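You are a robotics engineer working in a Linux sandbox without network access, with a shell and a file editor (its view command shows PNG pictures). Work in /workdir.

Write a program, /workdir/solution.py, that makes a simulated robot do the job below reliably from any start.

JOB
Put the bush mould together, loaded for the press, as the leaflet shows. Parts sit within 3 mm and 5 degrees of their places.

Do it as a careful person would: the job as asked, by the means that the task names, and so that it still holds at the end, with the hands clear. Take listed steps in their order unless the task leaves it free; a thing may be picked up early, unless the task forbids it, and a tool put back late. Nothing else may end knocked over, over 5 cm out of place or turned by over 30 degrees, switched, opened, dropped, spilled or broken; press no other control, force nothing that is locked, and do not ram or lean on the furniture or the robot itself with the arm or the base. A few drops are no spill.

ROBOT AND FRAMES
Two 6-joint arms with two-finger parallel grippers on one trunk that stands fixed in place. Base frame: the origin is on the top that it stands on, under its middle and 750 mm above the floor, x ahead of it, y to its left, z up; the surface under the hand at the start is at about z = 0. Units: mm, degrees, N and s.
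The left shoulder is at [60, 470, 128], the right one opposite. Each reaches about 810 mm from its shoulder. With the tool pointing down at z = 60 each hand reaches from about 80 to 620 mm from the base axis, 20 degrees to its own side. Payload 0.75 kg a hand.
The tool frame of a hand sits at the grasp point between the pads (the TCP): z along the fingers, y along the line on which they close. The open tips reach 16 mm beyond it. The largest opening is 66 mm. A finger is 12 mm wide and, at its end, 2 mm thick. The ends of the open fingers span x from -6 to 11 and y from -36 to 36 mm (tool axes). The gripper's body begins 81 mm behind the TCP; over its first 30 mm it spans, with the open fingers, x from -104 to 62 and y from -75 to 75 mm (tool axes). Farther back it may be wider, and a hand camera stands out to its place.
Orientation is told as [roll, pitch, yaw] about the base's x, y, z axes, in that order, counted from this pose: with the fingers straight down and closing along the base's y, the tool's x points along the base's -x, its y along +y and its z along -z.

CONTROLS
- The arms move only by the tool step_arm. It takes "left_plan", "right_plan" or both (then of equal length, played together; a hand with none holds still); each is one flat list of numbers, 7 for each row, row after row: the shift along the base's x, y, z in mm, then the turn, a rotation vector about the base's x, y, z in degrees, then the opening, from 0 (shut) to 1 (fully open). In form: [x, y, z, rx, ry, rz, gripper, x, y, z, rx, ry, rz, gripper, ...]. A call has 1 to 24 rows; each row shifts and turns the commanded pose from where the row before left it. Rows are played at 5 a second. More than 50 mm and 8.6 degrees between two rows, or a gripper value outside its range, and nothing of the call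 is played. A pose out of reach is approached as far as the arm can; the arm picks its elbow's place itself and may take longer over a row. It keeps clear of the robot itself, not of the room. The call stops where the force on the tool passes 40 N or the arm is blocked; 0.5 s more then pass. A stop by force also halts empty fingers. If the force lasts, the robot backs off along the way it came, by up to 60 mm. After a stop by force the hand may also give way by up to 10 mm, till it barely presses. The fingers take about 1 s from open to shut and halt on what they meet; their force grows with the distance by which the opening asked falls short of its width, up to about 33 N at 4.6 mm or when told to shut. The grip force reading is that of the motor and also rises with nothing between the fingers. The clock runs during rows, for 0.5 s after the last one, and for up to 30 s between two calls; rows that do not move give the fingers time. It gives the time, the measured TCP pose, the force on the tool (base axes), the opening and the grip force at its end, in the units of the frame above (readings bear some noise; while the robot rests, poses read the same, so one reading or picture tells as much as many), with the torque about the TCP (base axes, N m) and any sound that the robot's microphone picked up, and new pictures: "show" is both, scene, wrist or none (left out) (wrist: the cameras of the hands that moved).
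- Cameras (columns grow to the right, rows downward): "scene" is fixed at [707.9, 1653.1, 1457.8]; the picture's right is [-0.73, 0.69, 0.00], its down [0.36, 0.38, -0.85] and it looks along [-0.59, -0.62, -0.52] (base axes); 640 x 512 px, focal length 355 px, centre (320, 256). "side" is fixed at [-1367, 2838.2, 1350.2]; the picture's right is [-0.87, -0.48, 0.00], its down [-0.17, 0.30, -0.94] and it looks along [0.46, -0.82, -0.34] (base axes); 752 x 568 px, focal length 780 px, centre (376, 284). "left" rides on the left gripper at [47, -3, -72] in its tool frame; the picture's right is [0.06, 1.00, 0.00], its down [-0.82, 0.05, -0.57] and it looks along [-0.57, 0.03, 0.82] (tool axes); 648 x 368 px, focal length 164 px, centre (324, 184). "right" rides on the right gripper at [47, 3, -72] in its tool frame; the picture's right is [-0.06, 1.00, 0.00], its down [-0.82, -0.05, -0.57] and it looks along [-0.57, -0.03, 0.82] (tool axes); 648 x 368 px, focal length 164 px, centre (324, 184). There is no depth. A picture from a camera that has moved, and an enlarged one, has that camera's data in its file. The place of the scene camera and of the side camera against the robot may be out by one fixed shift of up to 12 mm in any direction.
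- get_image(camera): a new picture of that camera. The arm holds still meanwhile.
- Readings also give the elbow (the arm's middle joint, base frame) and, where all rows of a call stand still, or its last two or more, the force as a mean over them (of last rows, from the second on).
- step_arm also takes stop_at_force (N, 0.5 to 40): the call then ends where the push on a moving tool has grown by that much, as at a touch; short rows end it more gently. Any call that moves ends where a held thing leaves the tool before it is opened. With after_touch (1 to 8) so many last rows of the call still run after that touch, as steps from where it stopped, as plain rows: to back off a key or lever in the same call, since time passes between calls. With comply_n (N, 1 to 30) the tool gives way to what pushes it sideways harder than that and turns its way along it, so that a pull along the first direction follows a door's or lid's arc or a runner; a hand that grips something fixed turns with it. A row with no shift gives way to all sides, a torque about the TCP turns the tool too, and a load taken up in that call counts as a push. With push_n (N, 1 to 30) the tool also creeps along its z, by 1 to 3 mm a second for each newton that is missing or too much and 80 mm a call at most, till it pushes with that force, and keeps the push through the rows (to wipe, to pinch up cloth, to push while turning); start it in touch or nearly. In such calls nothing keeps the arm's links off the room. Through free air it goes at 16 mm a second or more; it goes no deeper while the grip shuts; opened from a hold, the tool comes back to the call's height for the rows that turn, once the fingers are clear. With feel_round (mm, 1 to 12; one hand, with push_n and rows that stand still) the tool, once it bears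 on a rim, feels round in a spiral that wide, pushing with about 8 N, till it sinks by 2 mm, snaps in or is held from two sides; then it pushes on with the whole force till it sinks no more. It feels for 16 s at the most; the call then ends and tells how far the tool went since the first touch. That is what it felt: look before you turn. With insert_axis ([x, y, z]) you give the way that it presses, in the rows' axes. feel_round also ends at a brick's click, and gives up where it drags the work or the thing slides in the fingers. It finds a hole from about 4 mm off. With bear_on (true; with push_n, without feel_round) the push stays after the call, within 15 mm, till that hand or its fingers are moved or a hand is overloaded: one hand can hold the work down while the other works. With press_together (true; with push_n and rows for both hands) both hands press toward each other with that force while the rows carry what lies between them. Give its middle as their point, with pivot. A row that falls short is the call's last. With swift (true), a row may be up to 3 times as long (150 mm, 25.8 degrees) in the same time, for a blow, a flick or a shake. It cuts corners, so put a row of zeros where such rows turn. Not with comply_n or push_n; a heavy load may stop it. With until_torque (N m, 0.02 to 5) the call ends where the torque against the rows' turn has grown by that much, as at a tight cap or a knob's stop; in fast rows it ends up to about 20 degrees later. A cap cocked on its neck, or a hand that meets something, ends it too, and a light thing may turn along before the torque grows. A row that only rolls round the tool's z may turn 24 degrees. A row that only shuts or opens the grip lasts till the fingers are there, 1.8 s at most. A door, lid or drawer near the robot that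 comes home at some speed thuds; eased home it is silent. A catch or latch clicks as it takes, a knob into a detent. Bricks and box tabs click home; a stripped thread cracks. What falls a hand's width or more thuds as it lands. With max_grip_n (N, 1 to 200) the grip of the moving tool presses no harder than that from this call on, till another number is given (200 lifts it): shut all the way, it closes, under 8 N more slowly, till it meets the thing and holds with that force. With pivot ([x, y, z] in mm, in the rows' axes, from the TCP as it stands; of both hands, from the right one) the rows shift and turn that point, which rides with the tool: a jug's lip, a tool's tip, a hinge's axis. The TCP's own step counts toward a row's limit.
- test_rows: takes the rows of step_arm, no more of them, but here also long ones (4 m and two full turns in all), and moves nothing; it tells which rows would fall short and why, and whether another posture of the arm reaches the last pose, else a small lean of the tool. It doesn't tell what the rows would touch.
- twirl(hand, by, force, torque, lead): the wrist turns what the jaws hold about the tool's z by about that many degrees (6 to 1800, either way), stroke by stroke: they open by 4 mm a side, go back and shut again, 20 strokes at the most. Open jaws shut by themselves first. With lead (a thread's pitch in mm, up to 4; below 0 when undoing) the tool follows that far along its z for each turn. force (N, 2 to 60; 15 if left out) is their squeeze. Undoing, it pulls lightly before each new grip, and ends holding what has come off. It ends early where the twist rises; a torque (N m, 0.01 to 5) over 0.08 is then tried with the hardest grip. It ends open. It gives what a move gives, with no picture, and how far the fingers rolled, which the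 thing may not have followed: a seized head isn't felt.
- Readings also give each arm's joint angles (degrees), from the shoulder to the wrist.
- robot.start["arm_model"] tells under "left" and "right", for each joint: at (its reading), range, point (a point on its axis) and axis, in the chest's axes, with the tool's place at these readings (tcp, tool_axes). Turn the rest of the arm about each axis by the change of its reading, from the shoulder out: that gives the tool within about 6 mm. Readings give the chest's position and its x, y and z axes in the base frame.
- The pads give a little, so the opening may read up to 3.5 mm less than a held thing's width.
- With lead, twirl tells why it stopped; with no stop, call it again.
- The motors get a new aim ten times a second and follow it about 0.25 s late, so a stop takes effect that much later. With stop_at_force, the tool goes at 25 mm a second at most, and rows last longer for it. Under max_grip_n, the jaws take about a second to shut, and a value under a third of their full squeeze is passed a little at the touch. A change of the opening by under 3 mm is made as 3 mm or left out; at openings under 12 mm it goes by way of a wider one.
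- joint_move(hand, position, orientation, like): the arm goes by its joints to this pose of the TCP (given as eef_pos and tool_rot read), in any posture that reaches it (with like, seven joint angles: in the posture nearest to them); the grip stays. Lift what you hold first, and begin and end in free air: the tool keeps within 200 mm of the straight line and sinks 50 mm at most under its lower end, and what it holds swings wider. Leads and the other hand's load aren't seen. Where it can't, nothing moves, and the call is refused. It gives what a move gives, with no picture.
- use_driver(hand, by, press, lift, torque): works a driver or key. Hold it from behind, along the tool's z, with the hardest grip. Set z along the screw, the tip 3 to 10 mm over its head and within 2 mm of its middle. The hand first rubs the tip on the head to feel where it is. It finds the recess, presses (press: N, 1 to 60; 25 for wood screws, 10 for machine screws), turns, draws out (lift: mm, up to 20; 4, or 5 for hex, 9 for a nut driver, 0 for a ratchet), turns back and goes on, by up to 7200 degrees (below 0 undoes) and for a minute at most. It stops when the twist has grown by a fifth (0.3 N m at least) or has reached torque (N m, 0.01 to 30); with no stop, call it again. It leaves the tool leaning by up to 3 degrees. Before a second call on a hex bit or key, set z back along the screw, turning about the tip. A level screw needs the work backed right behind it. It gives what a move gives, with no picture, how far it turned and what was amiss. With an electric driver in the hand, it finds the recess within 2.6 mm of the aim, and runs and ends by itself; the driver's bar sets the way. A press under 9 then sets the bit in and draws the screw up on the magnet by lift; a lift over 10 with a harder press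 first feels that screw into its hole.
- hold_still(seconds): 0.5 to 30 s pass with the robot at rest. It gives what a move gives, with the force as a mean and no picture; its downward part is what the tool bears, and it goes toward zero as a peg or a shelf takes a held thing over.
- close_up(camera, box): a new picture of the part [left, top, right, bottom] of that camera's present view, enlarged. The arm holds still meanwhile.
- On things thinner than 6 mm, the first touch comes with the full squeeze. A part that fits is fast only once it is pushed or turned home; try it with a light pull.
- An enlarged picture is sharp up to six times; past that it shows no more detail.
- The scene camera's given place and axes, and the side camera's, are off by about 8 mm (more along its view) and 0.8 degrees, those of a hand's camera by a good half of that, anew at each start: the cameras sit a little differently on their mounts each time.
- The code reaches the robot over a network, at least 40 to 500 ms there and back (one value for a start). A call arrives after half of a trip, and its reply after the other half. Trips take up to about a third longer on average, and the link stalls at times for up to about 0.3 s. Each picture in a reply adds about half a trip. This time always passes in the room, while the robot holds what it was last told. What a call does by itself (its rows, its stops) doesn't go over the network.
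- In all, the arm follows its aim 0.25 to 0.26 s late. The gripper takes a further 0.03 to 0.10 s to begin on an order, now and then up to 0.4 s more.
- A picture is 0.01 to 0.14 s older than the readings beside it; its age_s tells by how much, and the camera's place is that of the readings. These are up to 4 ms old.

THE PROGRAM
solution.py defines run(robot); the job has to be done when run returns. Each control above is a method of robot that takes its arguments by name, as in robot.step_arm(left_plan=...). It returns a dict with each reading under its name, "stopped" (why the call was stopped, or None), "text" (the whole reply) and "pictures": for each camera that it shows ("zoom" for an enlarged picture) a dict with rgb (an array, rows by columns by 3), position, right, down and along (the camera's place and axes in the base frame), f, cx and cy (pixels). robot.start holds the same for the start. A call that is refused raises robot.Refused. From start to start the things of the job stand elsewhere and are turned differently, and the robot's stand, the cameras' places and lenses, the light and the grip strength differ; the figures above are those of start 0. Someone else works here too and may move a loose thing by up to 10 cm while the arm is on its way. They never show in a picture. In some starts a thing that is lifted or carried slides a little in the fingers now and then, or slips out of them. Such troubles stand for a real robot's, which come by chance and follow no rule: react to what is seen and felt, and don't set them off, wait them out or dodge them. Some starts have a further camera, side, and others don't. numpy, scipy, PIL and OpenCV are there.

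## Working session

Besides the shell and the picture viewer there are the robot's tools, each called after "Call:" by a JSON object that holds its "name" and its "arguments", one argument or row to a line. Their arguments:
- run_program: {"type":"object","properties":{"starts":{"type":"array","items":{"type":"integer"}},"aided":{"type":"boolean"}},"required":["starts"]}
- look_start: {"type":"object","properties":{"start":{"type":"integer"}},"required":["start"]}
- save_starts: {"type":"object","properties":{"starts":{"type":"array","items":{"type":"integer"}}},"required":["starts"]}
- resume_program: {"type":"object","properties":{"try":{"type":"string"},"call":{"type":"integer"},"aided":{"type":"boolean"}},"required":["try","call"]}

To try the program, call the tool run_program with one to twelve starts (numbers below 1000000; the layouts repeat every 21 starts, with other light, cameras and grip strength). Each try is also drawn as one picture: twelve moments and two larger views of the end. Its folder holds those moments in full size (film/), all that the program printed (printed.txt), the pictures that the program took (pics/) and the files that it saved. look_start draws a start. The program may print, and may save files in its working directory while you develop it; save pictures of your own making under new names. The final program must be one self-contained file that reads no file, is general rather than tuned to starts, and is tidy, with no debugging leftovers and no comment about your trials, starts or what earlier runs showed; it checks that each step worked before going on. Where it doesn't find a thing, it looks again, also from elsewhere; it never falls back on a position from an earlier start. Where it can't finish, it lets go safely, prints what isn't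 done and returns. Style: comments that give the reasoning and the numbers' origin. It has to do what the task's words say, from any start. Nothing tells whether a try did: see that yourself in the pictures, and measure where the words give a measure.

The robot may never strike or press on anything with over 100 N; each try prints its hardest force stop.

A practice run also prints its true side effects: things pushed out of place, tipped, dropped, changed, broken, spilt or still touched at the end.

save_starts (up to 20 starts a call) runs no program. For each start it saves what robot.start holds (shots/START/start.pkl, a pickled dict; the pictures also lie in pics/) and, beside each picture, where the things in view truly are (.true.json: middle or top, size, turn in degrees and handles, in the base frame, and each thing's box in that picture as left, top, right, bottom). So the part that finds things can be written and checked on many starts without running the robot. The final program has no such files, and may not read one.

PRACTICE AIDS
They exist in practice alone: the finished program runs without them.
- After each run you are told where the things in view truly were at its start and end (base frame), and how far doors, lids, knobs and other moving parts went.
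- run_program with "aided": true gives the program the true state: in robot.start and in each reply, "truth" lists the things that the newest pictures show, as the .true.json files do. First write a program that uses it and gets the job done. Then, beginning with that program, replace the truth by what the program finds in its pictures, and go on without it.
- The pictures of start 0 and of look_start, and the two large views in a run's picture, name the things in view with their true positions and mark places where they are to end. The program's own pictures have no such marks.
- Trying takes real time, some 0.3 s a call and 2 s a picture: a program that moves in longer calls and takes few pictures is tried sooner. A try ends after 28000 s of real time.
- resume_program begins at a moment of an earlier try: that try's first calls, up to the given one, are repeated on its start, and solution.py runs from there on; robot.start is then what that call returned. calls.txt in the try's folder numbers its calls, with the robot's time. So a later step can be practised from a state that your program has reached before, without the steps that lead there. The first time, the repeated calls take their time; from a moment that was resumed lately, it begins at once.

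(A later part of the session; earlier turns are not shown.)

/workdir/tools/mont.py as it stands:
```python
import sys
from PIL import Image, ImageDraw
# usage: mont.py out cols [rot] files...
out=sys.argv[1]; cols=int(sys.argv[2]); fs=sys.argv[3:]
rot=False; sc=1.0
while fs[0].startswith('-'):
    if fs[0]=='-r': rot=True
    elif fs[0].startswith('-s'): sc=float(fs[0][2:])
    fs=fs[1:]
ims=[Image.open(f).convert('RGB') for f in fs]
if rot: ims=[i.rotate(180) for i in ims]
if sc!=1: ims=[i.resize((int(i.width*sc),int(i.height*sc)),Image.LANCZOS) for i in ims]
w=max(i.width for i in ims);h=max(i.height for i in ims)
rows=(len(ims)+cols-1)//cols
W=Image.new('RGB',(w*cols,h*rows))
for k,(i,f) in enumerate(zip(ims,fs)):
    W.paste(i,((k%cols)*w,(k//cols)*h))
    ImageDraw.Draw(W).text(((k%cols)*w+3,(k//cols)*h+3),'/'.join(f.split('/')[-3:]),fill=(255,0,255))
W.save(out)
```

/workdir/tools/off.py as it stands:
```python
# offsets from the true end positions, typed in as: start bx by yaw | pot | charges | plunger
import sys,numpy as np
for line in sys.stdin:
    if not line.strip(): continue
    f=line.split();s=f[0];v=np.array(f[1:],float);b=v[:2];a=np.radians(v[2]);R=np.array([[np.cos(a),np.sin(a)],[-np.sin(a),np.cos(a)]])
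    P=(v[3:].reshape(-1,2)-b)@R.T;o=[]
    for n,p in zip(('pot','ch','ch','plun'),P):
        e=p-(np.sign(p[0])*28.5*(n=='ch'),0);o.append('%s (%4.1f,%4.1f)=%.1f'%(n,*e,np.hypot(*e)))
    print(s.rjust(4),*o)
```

Call:
{"name": "run_program", "arguments": {
  "starts": [600,601,602,603,604,605,606,607,608,609,610,611]
}}

```text
start 600: the program ran to its end; ended at 966 s after 581 calls; force stops 0; side effects: none; picture: runs/071_start600/film.png
truly, at the start (base frame, mm): mould base middle [290.0, 20.0, 12.0], turned -90.0 degrees; guide pin middle [449.0, 129.0, 50.0], turned -91.0 degrees; guide pin middle [444.0, -79.0, 50.0], turned -91.0 degrees; core pin middle [504.0, -219.0, 20.0], turned 152.0 degrees; inner tube middle [148.0, 129.0, 12.0], turned 174.0 degrees; outer shell middle [169.0, 24.0, 12.0], turned 49.0 degrees; core pin middle [50.0, 182.0, 20.0], turned 77.0 degrees; inner tube middle [379.0, 30.0, 12.0], turned 86.0 degrees; outer shell middle [350.0, 194.0, 12.0], turned -15.0 degrees; core pin middle [68.0, -158.0, 20.0], turned -89.0 degrees; inner tube middle [208.0, 223.0, 12.0], turned -130.0 degrees; outer shell middle [247.0, 330.0, 12.0], turned 73.0 degrees; cavity plate middle [236.0, -230.0, 12.0], turned 93.0 degrees; pot plate middle [325.0, -263.0, 10.0], turned -84.0 degrees; rubber charge middle [360.0, 276.0, 6.0], turned 172.0 degrees; rubber charge middle [511.0, 328.0, 6.0], turned 150.0 degrees
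truly, at the end (base frame, mm): mould base middle [290.0, 20.0, 12.0], turned -90.0 degrees; guide pin middle [290.0, -66.0, 51.0], turned -124.0 degrees; guide pin middle [290.0, 106.0, 51.0], turned -76.0 degrees; inner tube middle [290.0, 20.0, 36.0], turned -171.0 degrees; outer shell middle [290.0, -27.0, 36.0], turned 59.0 degrees; inner tube middle [290.0, 67.0, 36.0], turned 57.0 degrees; outer shell middle [290.0, 20.0, 36.0], turned -29.0 degrees; inner tube middle [290.0, -27.0, 36.0], turned -161.0 degrees; outer shell middle [290.0, 67.0, 36.0], turned 24.0 degrees; cavity plate middle [290.0, 20.0, 36.0], turned 90.0 degrees; pot plate middle [291.0, 20.0, 58.0], turned 90.0 degrees; rubber charge middle [290.0, -10.0, 58.0], turned 91.0 degrees; rubber charge middle [289.0, 47.0, 58.0], turned 90.0 degrees; plunger plate middle [290.0, 19.0, 75.0], turned -90.0 degrees; set button middle [235.0, 407.0, 6.0], turned -40.0 degrees; set button middle [301.0, 407.0, 6.0], turned -80.0 degrees
The inner tube came to rest 24 mm above its place; aiming again.
The mould is together and loaded.

start 601: the program ran to its end; ended at 964 s after 558 calls; force stops 0; side effects: none; picture: runs/071_start601/film.png
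truly, at the start (base frame, mm): mould base middle [250.0, 16.0, 12.0], turned -93.0 degrees; guide pin middle [365.0, 124.0, 50.0], turned -90.0 degrees; guide pin middle [365.0, -84.0, 50.0], turned -90.0 degrees; core pin middle [289.0, -127.0, 20.0], turned -14.0 degrees; inner tube middle [80.0, 5.0, 12.0], turned -97.0 degrees; outer shell middle [95.0, -57.0, 12.0], turned -35.0 degrees; core pin middle [169.0, 16.0, 20.0], turned 134.0 degrees; inner tube middle [369.0, 176.0, 12.0], turned -98.0 degrees; outer shell middle [110.0, 321.0, 12.0], turned 152.0 degrees; core pin middle [419.0, 27.0, 20.0], turned 174.0 degrees; inner tube middle [303.0, 334.0, 12.0], turned -56.0 degrees; outer shell middle [378.0, 352.0, 12.0], turned 26.0 degrees; cavity plate middle [65.0, -241.0, 12.0], turned 155.0 degrees; pot plate middle [260.0, -276.0, 10.0], turned -80.0 degrees; rubber charge middle [289.0, 277.0, 6.0], turned -36.0 degrees; rubber charge middle [85.0, 189.0, 6.0], turned -44.0 degrees
truly, at the end (base frame, mm): mould base middle [250.0, 16.0, 12.0], turned -93.0 degrees; guide pin middle [254.0, 102.0, 51.0], turned -105.0 degrees; guide pin middle [246.0, -70.0, 51.0], turned -60.0 degrees; core pin middle [252.0, 63.0, 27.0], turned 10.0 degrees; inner tube middle [252.0, 63.0, 36.0], turned 170.0 degrees; outer shell middle [250.0, 16.0, 36.0], turned -20.0 degrees; core pin middle [250.0, 16.0, 27.0], turned 147.0 degrees; inner tube middle [250.0, 16.0, 36.0], turned -79.0 degrees; outer shell middle [253.0, 62.0, 36.0], turned 167.0 degrees; core pin middle [247.0, -31.0, 27.0], turned 125.0 degrees; inner tube middle [247.0, -31.0, 36.0], turned 62.0 degrees; outer shell middle [248.0, -31.0, 36.0], turned -54.0 degrees; cavity plate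 middle [250.0, 16.0, 36.0], turned 87.0 degrees; pot plate middle [250.0, 16.0, 58.0], turned -93.0 degrees; rubber charge middle [249.0, -12.0, 58.0], turned -93.0 degrees; rubber charge middle [252.0, 45.0, 58.0], turned -93.0 degrees
The mould is together and loaded.

start 602: the program ran to its end; ended at 1247 s after 569 calls; force stops 0; side effects: none; picture: runs/071_start602/film.png
truly, at the start (base frame, mm): mould base middle [240.0, 20.0, 12.0], turned -90.0 degrees; guide pin middle [365.0, 124.0, 50.0], turned -90.0 degrees; guide pin middle [365.0, -84.0, 50.0], turned -90.0 degrees; core pin middle [107.0, -9.0, 20.0], turned 73.0 degrees; inner tube middle [421.0, 38.0, 12.0], turned -56.0 degrees; outer shell middle [209.0, 335.0, 12.0], turned 154.0 degrees; core pin middle [312.0, 95.0, 20.0], turned -136.0 degrees; inner tube middle [424.0, 137.0, 12.0], turned 84.0 degrees; outer shell middle [404.0, 342.0, 12.0], turned -168.0 degrees; core pin middle [100.0, -122.0, 20.0], turned -149.0 degrees; inner tube middle [148.0, 148.0, 12.0], turned -162.0 degrees; outer shell middle [205.0, 255.0, 12.0], turned 159.0 degrees; cavity plate middle [193.0, -230.0, 12.0], turned -88.0 degrees; pot plate middle [296.0, -226.0, 10.0], turned -83.0 degrees; rubber charge middle [96.0, 295.0, 6.0], turned -156.0 degrees; rubber charge middle [283.0, 252.0, 6.0], turned 24.0 degrees
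truly, at the end (base frame, mm): mould base middle [240.0, 20.0, 12.0], turned -90.0 degrees; guide pin middle [240.0, 106.0, 51.0], turned -96.0 degrees; guide pin middle [240.0, -66.0, 51.0], turned -118.0 degrees; inner tube middle [240.0, 67.0, 36.0], turned 35.0 degrees; outer shell middle [240.0, 67.0, 36.0], turned 105.0 degrees; core pin middle [240.0, -27.0, 27.0], turned -63.0 degrees; inner tube middle [240.0, 20.0, 36.0], turned 178.0 degrees; outer shell middle [240.0, -27.0, 36.0], turned 131.0 degrees; inner tube middle [240.0, -27.0, 36.0], turned -173.0 degrees; outer shell middle [240.0, 20.0, 36.0], turned 149.0 degrees; cavity plate middle [240.0, 20.0, 36.0], turned -90.0 degrees; pot plate middle [240.0, 19.0, 58.0], turned -90.0 degrees; rubber charge middle [240.0, 47.0, 58.0], turned 91.0 degrees; rubber charge middle [240.0, -9.0, 58.0], turned -90.0 degrees; plunger plate middle [241.0, 19.0, 75.0], turned -90.0 degrees; set button middle [251.0, 407.0, 6.0], turned -80.0 degrees
Trying again: the right arm was stopped: stopped in row 7 (right hand): the held thing left the tool; the commanded pose is now the measured one.
Trying again: the fingers stand 0.0 mm apart, so they don't hold the guide pin.
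The mould is together and loaded.

start 603: the program ran to its end; ended at 960 s after 575 calls; force stops 0; side effects: none; picture: runs/071_start603/film.png
truly, at the start (base frame, mm): mould base middle [249.0, 9.0, 12.0], turned -86.0 degrees; guide pin middle [365.0, 124.0, 50.0], turned -90.0 degrees; guide pin middle [365.0, -84.0, 50.0], turned -90.0 degrees; core pin middle [331.0, 41.0, 20.0], turned 37.0 degrees; inner tube middle [287.0, 187.0, 12.0], turned -94.0 degrees; outer shell middle [226.0, 237.0, 12.0], turned -107.0 degrees; core pin middle [454.0, -304.0, 20.0], turned 125.0 degrees; inner tube middle [346.0, 257.0, 12.0], turned 110.0 degrees; outer shell middle [230.0, 329.0, 12.0], turned -43.0 degrees; core pin middle [429.0, -70.0, 20.0], turned -102.0 degrees; inner tube middle [239.0, 154.0, 12.0], turned -92.0 degrees; outer shell middle [124.0, 236.0, 12.0], turned 59.0 degrees; cavity plate middle [63.0, -217.0, 12.0], turned -86.0 degrees; pot plate middle [228.0, -241.0, 10.0], turned -113.0 degrees; rubber charge middle [95.0, 25.0, 6.0], turned 38.0 degrees; rubber charge middle [130.0, 95.0, 6.0], turned 40.0 degrees
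truly, at the end (base frame, mm): mould base middle [249.0, 9.0, 12.0], turned -86.0 degrees; guide pin middle [244.0, 94.0, 51.0], turned -108.0 degrees; guide pin middle [255.0, -77.0, 51.0], turned -76.0 degrees; core pin middle [252.0, -38.0, 27.0], turned 14.0 degrees; inner tube middle [252.0, -37.0, 36.0], turned -132.0 degrees; outer shell middle [253.0, -38.0, 36.0], turned -138.0 degrees; inner tube middle [249.0, 9.0, 36.0], turned 66.0 degrees; outer shell middle [247.0, 55.0, 36.0], turned -91.0 degrees; inner tube middle [247.0, 55.0, 36.0], turned 78.0 degrees; outer shell middle [250.0, 8.0, 36.0], turned 101.0 degrees; cavity plate middle [250.0, 9.0, 36.0], turned -86.0 degrees; pot plate middle [249.0, 8.0, 58.0], turned -86.0 degrees; rubber charge middle [248.0, 37.0, 58.0], turned 93.0 degrees; rubber charge middle [251.0, -20.0, 58.0], turned 94.0 degrees; plunger plate middle [249.0, 8.0, 75.0], turned -87.0 degrees; set button middle [251.0, 407.0, 6.0], turned -80.0 degrees
Trying again: the outer shell isn't where it was.
The mould is together and loaded.

start 604: the program ran to its end; ended at 1329 s after 624 calls; force stops 0; side effects: none; picture: runs/071_start604/film.png
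truly, at the start (base frame, mm): mould base middle [305.0, -27.0, 12.0], turned -84.0 degrees; guide pin middle [415.0, 74.0, 50.0], turned -90.0 degrees; guide pin middle [415.0, -134.0, 50.0], turned -90.0 degrees; core pin middle [106.0, -45.0, 20.0], turned 160.0 degrees; inner tube middle [37.0, 71.0, 12.0], turned 42.0 degrees; outer shell middle [256.0, 170.0, 12.0], turned 107.0 degrees; core pin middle [363.0, -170.0, 20.0], turned 0.0 degrees; inner tube middle [219.0, -32.0, 12.0], turned -142.0 degrees; outer shell middle [174.0, 26.0, 12.0], turned 145.0 degrees; core pin middle [322.0, 148.0, 20.0], turned -74.0 degrees; inner tube middle [482.0, 316.0, 12.0], turned -179.0 degrees; outer shell middle [313.0, 269.0, 12.0], turned 78.0 degrees; cavity plate middle [99.0, -223.0, 12.0], turned 3.0 degrees; pot plate middle [296.0, -309.0, 10.0], turned -102.0 degrees; rubber charge middle [434.0, 234.0, 6.0], turned -102.0 degrees; rubber charge middle [153.0, 322.0, 6.0], turned -89.0 degrees
truly, at the end (base frame, mm): mould base middle [305.0, -27.0, 12.0], turned -84.0 degrees; guide pin middle [297.0, 58.0, 51.0], turned -96.0 degrees; guide pin middle [314.0, -113.0, 51.0], turned -119.0 degrees; outer shell middle [301.0, 19.0, 36.0], turned 80.0 degrees; inner tube middle [310.0, -74.0, 36.0], turned -134.0 degrees; outer shell middle [311.0, -75.0, 36.0], turned 160.0 degrees; core pin middle [310.0, -74.0, 27.0], turned -116.0 degrees; inner tube middle [306.0, -27.0, 36.0], turned 127.0 degrees; outer shell middle [306.0, -28.0, 36.0], turned 138.0 degrees; cavity plate middle [306.0, -27.0, 36.0], turned 96.0 degrees; pot plate middle [305.0, -28.0, 58.0], turned -84.0 degrees; rubber charge middle [308.0, -56.0, 58.0], turned -84.0 degrees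; rubber charge middle [302.0, 1.0, 58.0], turned -84.0 degrees; plunger plate middle [305.0, -28.0, 75.0], turned -84.0 degrees; set button middle [235.0, 357.0, 6.0], turned -40.0 degrees; set button middle [235.0, 421.0, 6.0], turned -65.0 degrees
Trying again: the right arm was stopped: stopped in row 7 (right hand): the held thing left the tool; the commanded pose is now the measured one.
Trying again: the fingers stand 0.0 mm apart, so they don't hold the guide pin.
The mould is together and loaded.

start 605: the program ran to its end; ended at 953 s after 533 calls; force stops 0; side effects: none; picture: runs/071_start605/film.png
truly, at the start (base frame, mm): mould base middle [272.0, -2.0, 12.0], turned -93.0 degrees; guide pin middle [425.0, 82.0, 50.0], turned -89.0 degrees; guide pin middle [429.0, -126.0, 50.0], turned -89.0 degrees; core pin middle [211.0, -141.0, 20.0], turned -35.0 degrees; inner tube middle [302.0, 295.0, 12.0], turned 56.0 degrees; outer shell middle [144.0, 219.0, 12.0], turned 142.0 degrees; core pin middle [476.0, 24.0, 20.0], turned 98.0 degrees; inner tube middle [466.0, 291.0, 12.0], turned 53.0 degrees; outer shell middle [381.0, 339.0, 12.0], turned 105.0 degrees; core pin middle [366.0, 15.0, 20.0], turned -23.0 degrees; inner tube middle [321.0, 201.0, 12.0], turned -83.0 degrees; outer shell middle [107.0, 314.0, 12.0], turned -65.0 degrees; cavity plate middle [92.0, -208.0, 12.0], turned -88.0 degrees; pot plate middle [328.0, -308.0, 10.0], turned -79.0 degrees; rubber charge middle [161.0, 96.0, 6.0], turned 128.0 degrees; rubber charge middle [418.0, 163.0, 6.0], turned 138.0 degrees
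truly, at the end (base frame, mm): mould base middle [272.0, -2.0, 12.0], turned -93.0 degrees; guide pin middle [277.0, 83.0, 51.0], turned -113.0 degrees; guide pin middle [266.0, -88.0, 51.0], turned -65.0 degrees; core pin middle [272.0, -2.0, 27.0], turned -38.0 degrees; inner tube middle [272.0, -2.0, 36.0], turned 19.0 degrees; outer shell middle [271.0, -2.0, 36.0], turned 155.0 degrees; core pin middle [275.0, 45.0, 27.0], turned -127.0 degrees; outer shell middle [269.0, -49.0, 36.0], turned 42.0 degrees; core pin middle [269.0, -49.0, 27.0], turned -71.0 degrees; inner tube middle [270.0, -49.0, 36.0], turned 50.0 degrees; outer shell middle [274.0, 45.0, 36.0], turned -72.0 degrees; cavity plate middle [271.0, -2.0, 36.0], turned -93.0 degrees; pot plate middle [271.0, -3.0, 58.0], turned -93.0 degrees; rubber charge middle [273.0, 26.0, 58.0], turned 87.0 degrees; rubber charge middle [270.0, -31.0, 58.0], turned 87.0 degrees; plunger plate middle [271.0, -3.0, 75.0], turned -93.0 degrees
The mould is together and loaded.

start 606: the program ran to its end; ended at 933 s after 515 calls; force stops 0; side effects: none; picture: runs/071_start606/film.png
truly, at the start (base frame, mm): mould base middle [310.0, -5.0, 12.0], turned -88.0 degrees; guide pin middle [406.0, 77.0, 50.0], turned -80.0 degrees; guide pin middle [441.0, -128.0, 50.0], turned -80.0 degrees; core pin middle [428.0, 256.0, 20.0], turned -6.0 degrees; inner tube middle [280.0, 242.0, 12.0], turned 132.0 degrees; outer shell middle [197.0, -104.0, 12.0], turned -167.0 degrees; core pin middle [478.0, 161.0, 20.0], turned -158.0 degrees; inner tube middle [317.0, 138.0, 12.0], turned -72.0 degrees; outer shell middle [370.0, 146.0, 12.0], turned -105.0 degrees; core pin middle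 [231.0, 61.0, 20.0], turned -146.0 degrees; inner tube middle [376.0, 288.0, 12.0], turned -146.0 degrees; outer shell middle [208.0, 217.0, 12.0], turned 12.0 degrees; cavity plate middle [140.0, -288.0, 12.0], turned -157.0 degrees; pot plate middle [319.0, -282.0, 10.0], turned -103.0 degrees; rubber charge middle [154.0, -2.0, 6.0], turned 156.0 degrees; rubber charge middle [135.0, 109.0, 6.0], turned 16.0 degrees
truly, at the end (base frame, mm): mould base middle [310.0, -5.0, 12.0], turned -88.0 degrees; guide pin middle [308.0, 80.0, 51.0], turned -99.0 degrees; guide pin middle [312.0, -92.0, 51.0], turned -68.0 degrees; inner tube middle [312.0, -52.0, 36.0], turned 90.0 degrees; outer shell middle [312.0, -53.0, 36.0], turned -149.0 degrees; core pin middle [309.0, 42.0, 27.0], turned 145.0 degrees; inner tube middle [309.0, 42.0, 36.0], turned 97.0 degrees; outer shell middle [309.0, 42.0, 36.0], turned -104.0 degrees; core pin middle [312.0, -52.0, 27.0], turned 56.0 degrees; outer shell middle [311.0, -5.0, 36.0], turned 9.0 degrees; cavity plate middle [310.0, -6.0, 36.0], turned -88.0 degrees; pot plate middle [310.0, -6.0, 58.0], turned -89.0 degrees; rubber charge middle [311.0, -35.0, 58.0], turned -89.0 degrees; rubber charge middle [310.0, 22.0, 58.0], turned 91.0 degrees; plunger plate middle [309.0, -7.0, 75.0], turned -89.0 degrees; set button middle [235.0, 357.0, 6.0], turned -40.0 degrees
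The mould is together and loaded.

start 607: the program ran to its end; ended at 958 s after 556 calls; force stops 0; side effects: none; picture: runs/071_start607/film.png
truly, at the start (base frame, mm): mould base middle [271.0, -75.0, 12.0], turned -86.0 degrees; guide pin middle [365.0, 24.0, 50.0], turned -90.0 degrees; guide pin middle [365.0, -184.0, 50.0], turned -90.0 degrees; core pin middle [190.0, 247.0, 20.0], turned -93.0 degrees; inner tube middle [132.0, 143.0, 12.0], turned -2.0 degrees; outer shell middle [13.0, 193.0, 12.0], turned 166.0 degrees; core pin middle [128.0, 36.0, 20.0], turned -65.0 degrees; inner tube middle [168.0, -54.0, 12.0], turned 158.0 degrees; outer shell middle [387.0, 275.0, 12.0], turned -14.0 degrees; core pin middle [417.0, -194.0, 20.0], turned 148.0 degrees; inner tube middle [177.0, 128.0, 12.0], turned 85.0 degrees; outer shell middle [97.0, 90.0, 12.0], turned 150.0 degrees; cavity plate middle [44.0, -221.0, 12.0], turned -118.0 degrees; pot plate middle [272.0, -372.0, 10.0], turned -92.0 degrees; rubber charge middle [353.0, 100.0, 6.0], turned -130.0 degrees; rubber charge middle [486.0, 163.0, 6.0], turned -179.0 degrees
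truly, at the end (base frame, mm): mould base middle [271.0, -75.0, 12.0], turned -86.0 degrees; guide pin middle [264.0, 11.0, 51.0], turned -101.0 degrees; guide pin middle [277.0, -161.0, 51.0], turned -91.0 degrees; core pin middle [267.0, -28.0, 27.0], turned -119.0 degrees; inner tube middle [271.0, -75.0, 36.0], turned 9.0 degrees; outer shell middle [267.0, -28.0, 36.0], turned 172.0 degrees; core pin middle [274.0, -122.0, 27.0], turned -51.0 degrees; inner tube middle [274.0, -122.0, 36.0], turned -6.0 degrees; outer shell middle [271.0, -75.0, 36.0], turned -49.0 degrees; core pin middle [271.0, -75.0, 27.0], turned 151.0 degrees; inner tube middle [268.0, -28.0, 36.0], turned 75.0 degrees; outer shell middle [274.0, -122.0, 36.0], turned 170.0 degrees; cavity plate middle [271.0, -75.0, 36.0], turned -86.0 degrees; pot plate middle [270.0, -75.0, 58.0], turned -86.0 degrees; rubber charge middle [272.0, -103.0, 58.0], turned -86.0 degrees; rubber charge middle [268.0, -46.0, 58.0], turned 94.0 degrees
The mould is together and loaded.

start 608: the program ran to its end; ended at 1528 s after 740 calls; force stops 0; side effects: none; picture: runs/071_start608/film.png
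truly, at the start (base frame, mm): mould base middle [310.0, -57.0, 12.0], turned -90.0 degrees; guide pin middle [415.0, 74.0, 50.0], turned -90.0 degrees; guide pin middle [415.0, -134.0, 50.0], turned -90.0 degrees; core pin middle [299.0, 103.0, 20.0], turned -149.0 degrees; inner tube middle [411.0, 176.0, 12.0], turned -157.0 degrees; outer shell middle [193.0, -126.0, 12.0], turned -41.0 degrees; core pin middle [342.0, 123.0, 20.0], turned -57.0 degrees; inner tube middle [94.0, 212.0, 12.0], turned 40.0 degrees; outer shell middle [245.0, 184.0, 12.0], turned -14.0 degrees; core pin middle [437.0, -194.0, 20.0], turned 142.0 degrees; inner tube middle [412.0, 234.0, 12.0], turned -90.0 degrees; outer shell middle [302.0, 257.0, 12.0], turned -179.0 degrees; cavity plate middle [154.0, -278.0, 12.0], turned 2.0 degrees; pot plate middle [355.0, -304.0, 10.0], turned -86.0 degrees; rubber charge middle [157.0, -26.0, 6.0], turned 145.0 degrees; rubber charge middle [397.0, 345.0, 6.0], turned -106.0 degrees
truly, at the end (base frame, mm): mould base middle [310.0, -57.0, 12.0], turned -90.0 degrees; guide pin middle [310.0, 29.0, 51.0], turned -99.0 degrees; guide pin middle [310.0, -143.0, 51.0], turned -80.0 degrees; core pin middle [310.0, -104.0, 27.0], turned -168.0 degrees; inner tube middle [309.0, -104.0, 36.0], turned 148.0 degrees; outer shell middle [310.0, -104.0, 36.0], turned -132.0 degrees; core pin middle [310.0, -57.0, 27.0], turned -72.0 degrees; outer shell middle [310.0, -10.0, 36.0], turned -45.0 degrees; outer shell middle [310.0, -57.0, 36.0], turned 153.0 degrees; cavity plate middle [310.0, -57.0, 36.0], turned 90.0 degrees; pot plate middle [309.0, -58.0, 58.0], turned -90.0 degrees; rubber charge middle [310.0, -86.0, 58.0], turned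 90.0 degrees; rubber charge middle [310.0, -29.0, 58.0], turned -90.0 degrees; plunger plate middle [310.0, -58.0, 75.0], turned 90.0 degrees; set button middle [235.0, 357.0, 6.0], turned -40.0 degrees; set button middle [235.0, 421.0, 6.0], turned -65.0 degrees
Trying again: the right arm was stopped: stopped in row 6 (right hand): the held thing left the tool; the commanded pose is now the measured one.
Trying again: the fingers stand 0.0 mm apart, so they don't hold the core pin.
Trying again: the right arm was stopped: stopped in row 12 (right hand): the held thing left the tool; the commanded pose is now the measured one.
Trying again: the fingers stand 0.0 mm apart, so they don't hold the outer shell.
The outer shell came to rest 16 mm above its place; aiming again.
The outer shell came to rest 21 mm above its place; aiming again.
The mould is together and loaded.

start 609: the program ran to its end; ended at 1073 s after 577 calls; force stops 0; side effects: none; picture: runs/071_start609/film.png
truly, at the start (base frame, mm): mould base middle [268.0, -50.0, 12.0], turned -80.0 degrees; guide pin middle [410.0, 88.0, 50.0], turned -94.0 degrees; guide pin middle [396.0, -119.0, 50.0], turned -94.0 degrees; core pin middle [470.0, -133.0, 20.0], turned -92.0 degrees; inner tube middle [340.0, 299.0, 12.0], turned -71.0 degrees; outer shell middle [485.0, 271.0, 12.0], turned -179.0 degrees; core pin middle [460.0, -8.0, 20.0], turned 69.0 degrees; inner tube middle [297.0, 267.0, 12.0], turned -11.0 degrees; outer shell middle [276.0, 205.0, 12.0], turned 104.0 degrees; core pin middle [139.0, -224.0, 20.0], turned 111.0 degrees; inner tube middle [245.0, 309.0, 12.0], turned 106.0 degrees; outer shell middle [151.0, 333.0, 12.0], turned 77.0 degrees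; cavity plate middle [136.0, -80.0, 12.0], turned -77.0 degrees; pot plate middle [337.0, -285.0, 10.0], turned -90.0 degrees; rubber charge middle [354.0, 251.0, 6.0], turned 177.0 degrees; rubber charge middle [366.0, 162.0, 6.0], turned -98.0 degrees
truly, at the end (base frame, mm): mould base middle [268.0, -50.0, 12.0], turned -80.0 degrees; guide pin middle [252.0, 35.0, 51.0], turned -113.0 degrees; guide pin middle [282.0, -134.0, 51.0], turned -91.0 degrees; inner tube middle [259.0, -3.0, 36.0], turned -92.0 degrees; outer shell middle [275.0, -96.0, 36.0], turned 131.0 degrees; core pin middle [259.0, -3.0, 27.0], turned 73.0 degrees; inner tube middle [268.0, -50.0, 36.0], turned -47.0 degrees; outer shell middle [267.0, -50.0, 36.0], turned -143.0 degrees; inner tube middle [276.0, -96.0, 36.0], turned 70.0 degrees; outer shell middle [259.0, -3.0, 36.0], turned 55.0 degrees; cavity plate middle [267.0, -49.0, 36.0], turned -80.0 degrees; pot plate middle [267.0, -50.0, 58.0], turned -80.0 degrees; rubber charge middle [273.0, -77.0, 58.0], turned 100.0 degrees; rubber charge middle [262.0, -22.0, 58.0], turned -79.0 degrees; plunger plate middle [266.0, -50.0, 75.0], turned 100.0 degrees; set button middle [235.0, 357.0, 6.0], turned -40.0 degrees
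Trying again: the fingers met something on their way down to the core pin.
The mould is together and loaded.

start 610: the program ran to its end; ended at 1132 s after 521 calls; force stops 0; side effects: none; picture: runs/071_start610/film.png
truly, at the start (base frame, mm): mould base middle [290.0, -30.0, 12.0], turned -90.0 degrees; guide pin middle [415.0, 74.0, 50.0], turned -90.0 degrees; guide pin middle [415.0, -134.0, 50.0], turned -90.0 degrees; core pin middle [149.0, 221.0, 20.0], turned 40.0 degrees; inner tube middle [392.0, 156.0, 12.0], turned -160.0 degrees; outer shell middle [333.0, 135.0, 12.0], turned 89.0 degrees; core pin middle [259.0, 166.0, 20.0], turned 63.0 degrees; inner tube middle [209.0, 244.0, 12.0], turned 16.0 degrees; outer shell middle [375.0, 248.0, 12.0], turned 104.0 degrees; core pin middle [363.0, -17.0, 20.0], turned -93.0 degrees; inner tube middle [157.0, 131.0, 12.0], turned -51.0 degrees; outer shell middle [440.0, 340.0, 12.0], turned -17.0 degrees; cavity plate middle [90.0, -205.0, 12.0], turned 119.0 degrees; pot plate middle [341.0, -302.0, 10.0], turned -99.0 degrees; rubber charge middle [126.0, 22.0, 6.0], turned 176.0 degrees; rubber charge middle [459.0, 226.0, 6.0], turned -43.0 degrees
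truly, at the end (base frame, mm): mould base middle [290.0, -30.0, 12.0], turned -90.0 degrees; guide pin middle [290.0, 56.0, 51.0], turned -111.0 degrees; guide pin middle [290.0, -116.0, 51.0], turned -81.0 degrees; core pin middle [290.0, 17.0, 27.0], turned 26.0 degrees; inner tube middle [290.0, -30.0, 36.0], turned 171.0 degrees; outer shell middle [290.0, 16.0, 36.0], turned 67.0 degrees; core pin middle [290.0, -30.0, 27.0], turned -43.0 degrees; inner tube middle [290.0, -77.0, 36.0], turned -14.0 degrees; outer shell middle [290.0, -30.0, 36.0], turned 81.0 degrees; core pin middle [290.0, -77.0, 27.0], turned 163.0 degrees; inner tube middle [290.0, 17.0, 36.0], turned -64.0 degrees; outer shell middle [290.0, -77.0, 36.0], turned -77.0 degrees; cavity plate middle [290.0, -31.0, 36.0], turned 90.0 degrees; pot plate middle [290.0, -30.0, 58.0], turned -90.0 degrees; rubber charge middle [291.0, -58.0, 58.0], turned -90.0 degrees; rubber charge middle [290.0, -1.0, 58.0], turned -90.0 degrees
The mould is together and loaded.

start 611: the program ran to its end; ended at 941 s after 528 calls; force stops 0; side effects: none; picture: runs/071_start611/film.png
truly, at the start (base frame, mm): mould base middle [297.0, -41.0, 12.0], turned -95.0 degrees; guide pin middle [440.0, 102.0, 50.0], turned -91.0 degrees; guide pin middle [436.0, -106.0, 50.0], turned -91.0 degrees; core pin middle [243.0, 169.0, 20.0], turned 121.0 degrees; inner tube middle [165.0, 200.0, 12.0], turned 11.0 degrees; outer shell middle [150.0, -29.0, 12.0], turned 110.0 degrees; core pin middle [218.0, -17.0, 20.0], turned 61.0 degrees; inner tube middle [172.0, 315.0, 12.0], turned 89.0 degrees; outer shell middle [59.0, 184.0, 12.0], turned -143.0 degrees; core pin middle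 [424.0, -160.0, 20.0], turned 92.0 degrees; inner tube middle [207.0, 81.0, 12.0], turned 15.0 degrees; outer shell middle [439.0, 193.0, 12.0], turned 89.0 degrees; cavity plate middle [171.0, -194.0, 12.0], turned -79.0 degrees; pot plate middle [327.0, -310.0, 10.0], turned -113.0 degrees; rubber charge middle [506.0, 193.0, 6.0], turned -140.0 degrees; rubber charge middle [303.0, 176.0, 6.0], turned -97.0 degrees
truly, at the end (base frame, mm): mould base middle [297.0, -41.0, 12.0], turned -95.0 degrees; guide pin middle [305.0, 45.0, 51.0], turned -106.0 degrees; guide pin middle [290.0, -127.0, 51.0], turned -84.0 degrees; core pin middle [301.0, 6.0, 27.0], turned 90.0 degrees; inner tube middle [297.0, -41.0, 36.0], turned 132.0 degrees; outer shell middle [294.0, -89.0, 36.0], turned 112.0 degrees; core pin middle [297.0, -41.0, 27.0], turned 43.0 degrees; inner tube middle [301.0, 6.0, 36.0], turned 56.0 degrees; outer shell middle [298.0, -42.0, 36.0], turned -111.0 degrees; core pin middle [293.0, -88.0, 27.0], turned 138.0 degrees; inner tube middle [293.0, -88.0, 36.0], turned -153.0 degrees; outer shell middle [302.0, 5.0, 36.0], turned 21.0 degrees; cavity plate middle [298.0, -42.0, 36.0], turned -95.0 degrees; pot plate middle [298.0, -41.0, 58.0], turned -95.0 degrees; rubber charge middle [300.0, -12.0, 58.0], turned 85.0 degrees; rubber charge middle [295.0, -70.0, 58.0], turned -95.0 degrees
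The mould is together and loaded.
```

```bash
cd /workdir; python3 tools/off.py <<'E'
600 290 20 -90 291 20 290 -10 289 47 290 19
601 250 16 -93 250 16 249 -12 252 45
602 240 20 -90 240 19 240 47 240 -9 241 19
603 249 9 -86 249 8 248 37 251 -20 249 8
604 305 -27 -84 305 -28 308 -56 302 1 305 -28
605 272 -2 -93 271 -3 273 26 270 -31 271 -3
606 310 -5 -88 310 -6 311 -35 310 22 309 -7
607 271 -75 -86 270 -75 272 -103 268 -46
608 310 -57 -90 309 -58 310 -86 310 -29 310 -58
609 268 -50 -80 267 -50 273 -77 262 -22 266 -50
610 290 -30 -90 290 -30 291 -58 290 -1
611 297 -41 -95 298 -41 300 -12 295 -70
E
python3 tools/mont.py /tmp/v.png 3 -s0.66 $(for s in $(seq 600 611); do ls runs/071_start$s/pics/*.png | tail -1; done)
```

```text
 600 pot ( 0.0, 1.0)=1.0 ch ( 1.5,-0.0)=1.5 ch ( 1.5,-1.0)=1.8 plun ( 1.0,-0.0)=1.0
 601 pot ( 0.0, 0.0)=0.0 ch (-0.5, 0.5)=0.7 ch (-0.6, 0.5)=0.7
 602 pot ( 1.0,-0.0)=1.0 ch ( 1.5, 0.0)=1.5 ch ( 0.5,-0.0)=0.5 plun ( 1.0, 1.0)=1.4
 603 pot ( 1.0,-0.1)=1.0 ch ( 0.5, 1.0)=1.1 ch ( 0.6,-0.0)=0.6 plun ( 1.0,-0.1)=1.0
 604 pot ( 1.0,-0.1)=1.0 ch ( 0.7,-0.0)=0.7 ch ( 0.3,-0.1)=0.3 plun ( 1.0,-0.1)=1.0
 605 pot ( 1.1,-0.9)=1.4 ch ( 0.5,-0.5)=0.7 ch ( 0.6,-0.5)=0.7 plun ( 1.1,-0.9)=1.4
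 606 pot ( 1.0,-0.0)=1.0 ch ( 1.5,-0.0)=1.5 ch ( 1.5, 0.9)=1.8 plun ( 2.0,-1.1)=2.2
 607 pot (-0.1,-1.0)=1.0 ch (-0.5,-1.0)=1.1 ch (-0.6,-1.0)=1.2
 608 pot ( 1.0,-1.0)=1.4 ch ( 0.5,-0.0)=0.5 ch ( 0.5, 0.0)=0.5 plun ( 1.0,-0.0)=1.0
 609 pot (-0.2,-1.0)=1.0 ch (-1.0, 0.2)=1.1 ch (-0.1,-1.0)=1.1 plun (-0.3,-2.0)=2.0
 610 pot ( 0.0, 0.0)=0.0 ch (-0.5, 1.0)=1.1 ch (-0.5, 0.0)=0.5
 611 pot (-0.1, 1.0)=1.0 ch (-0.7, 0.5)=0.8 ch ( 0.6, 0.5)=0.8
```

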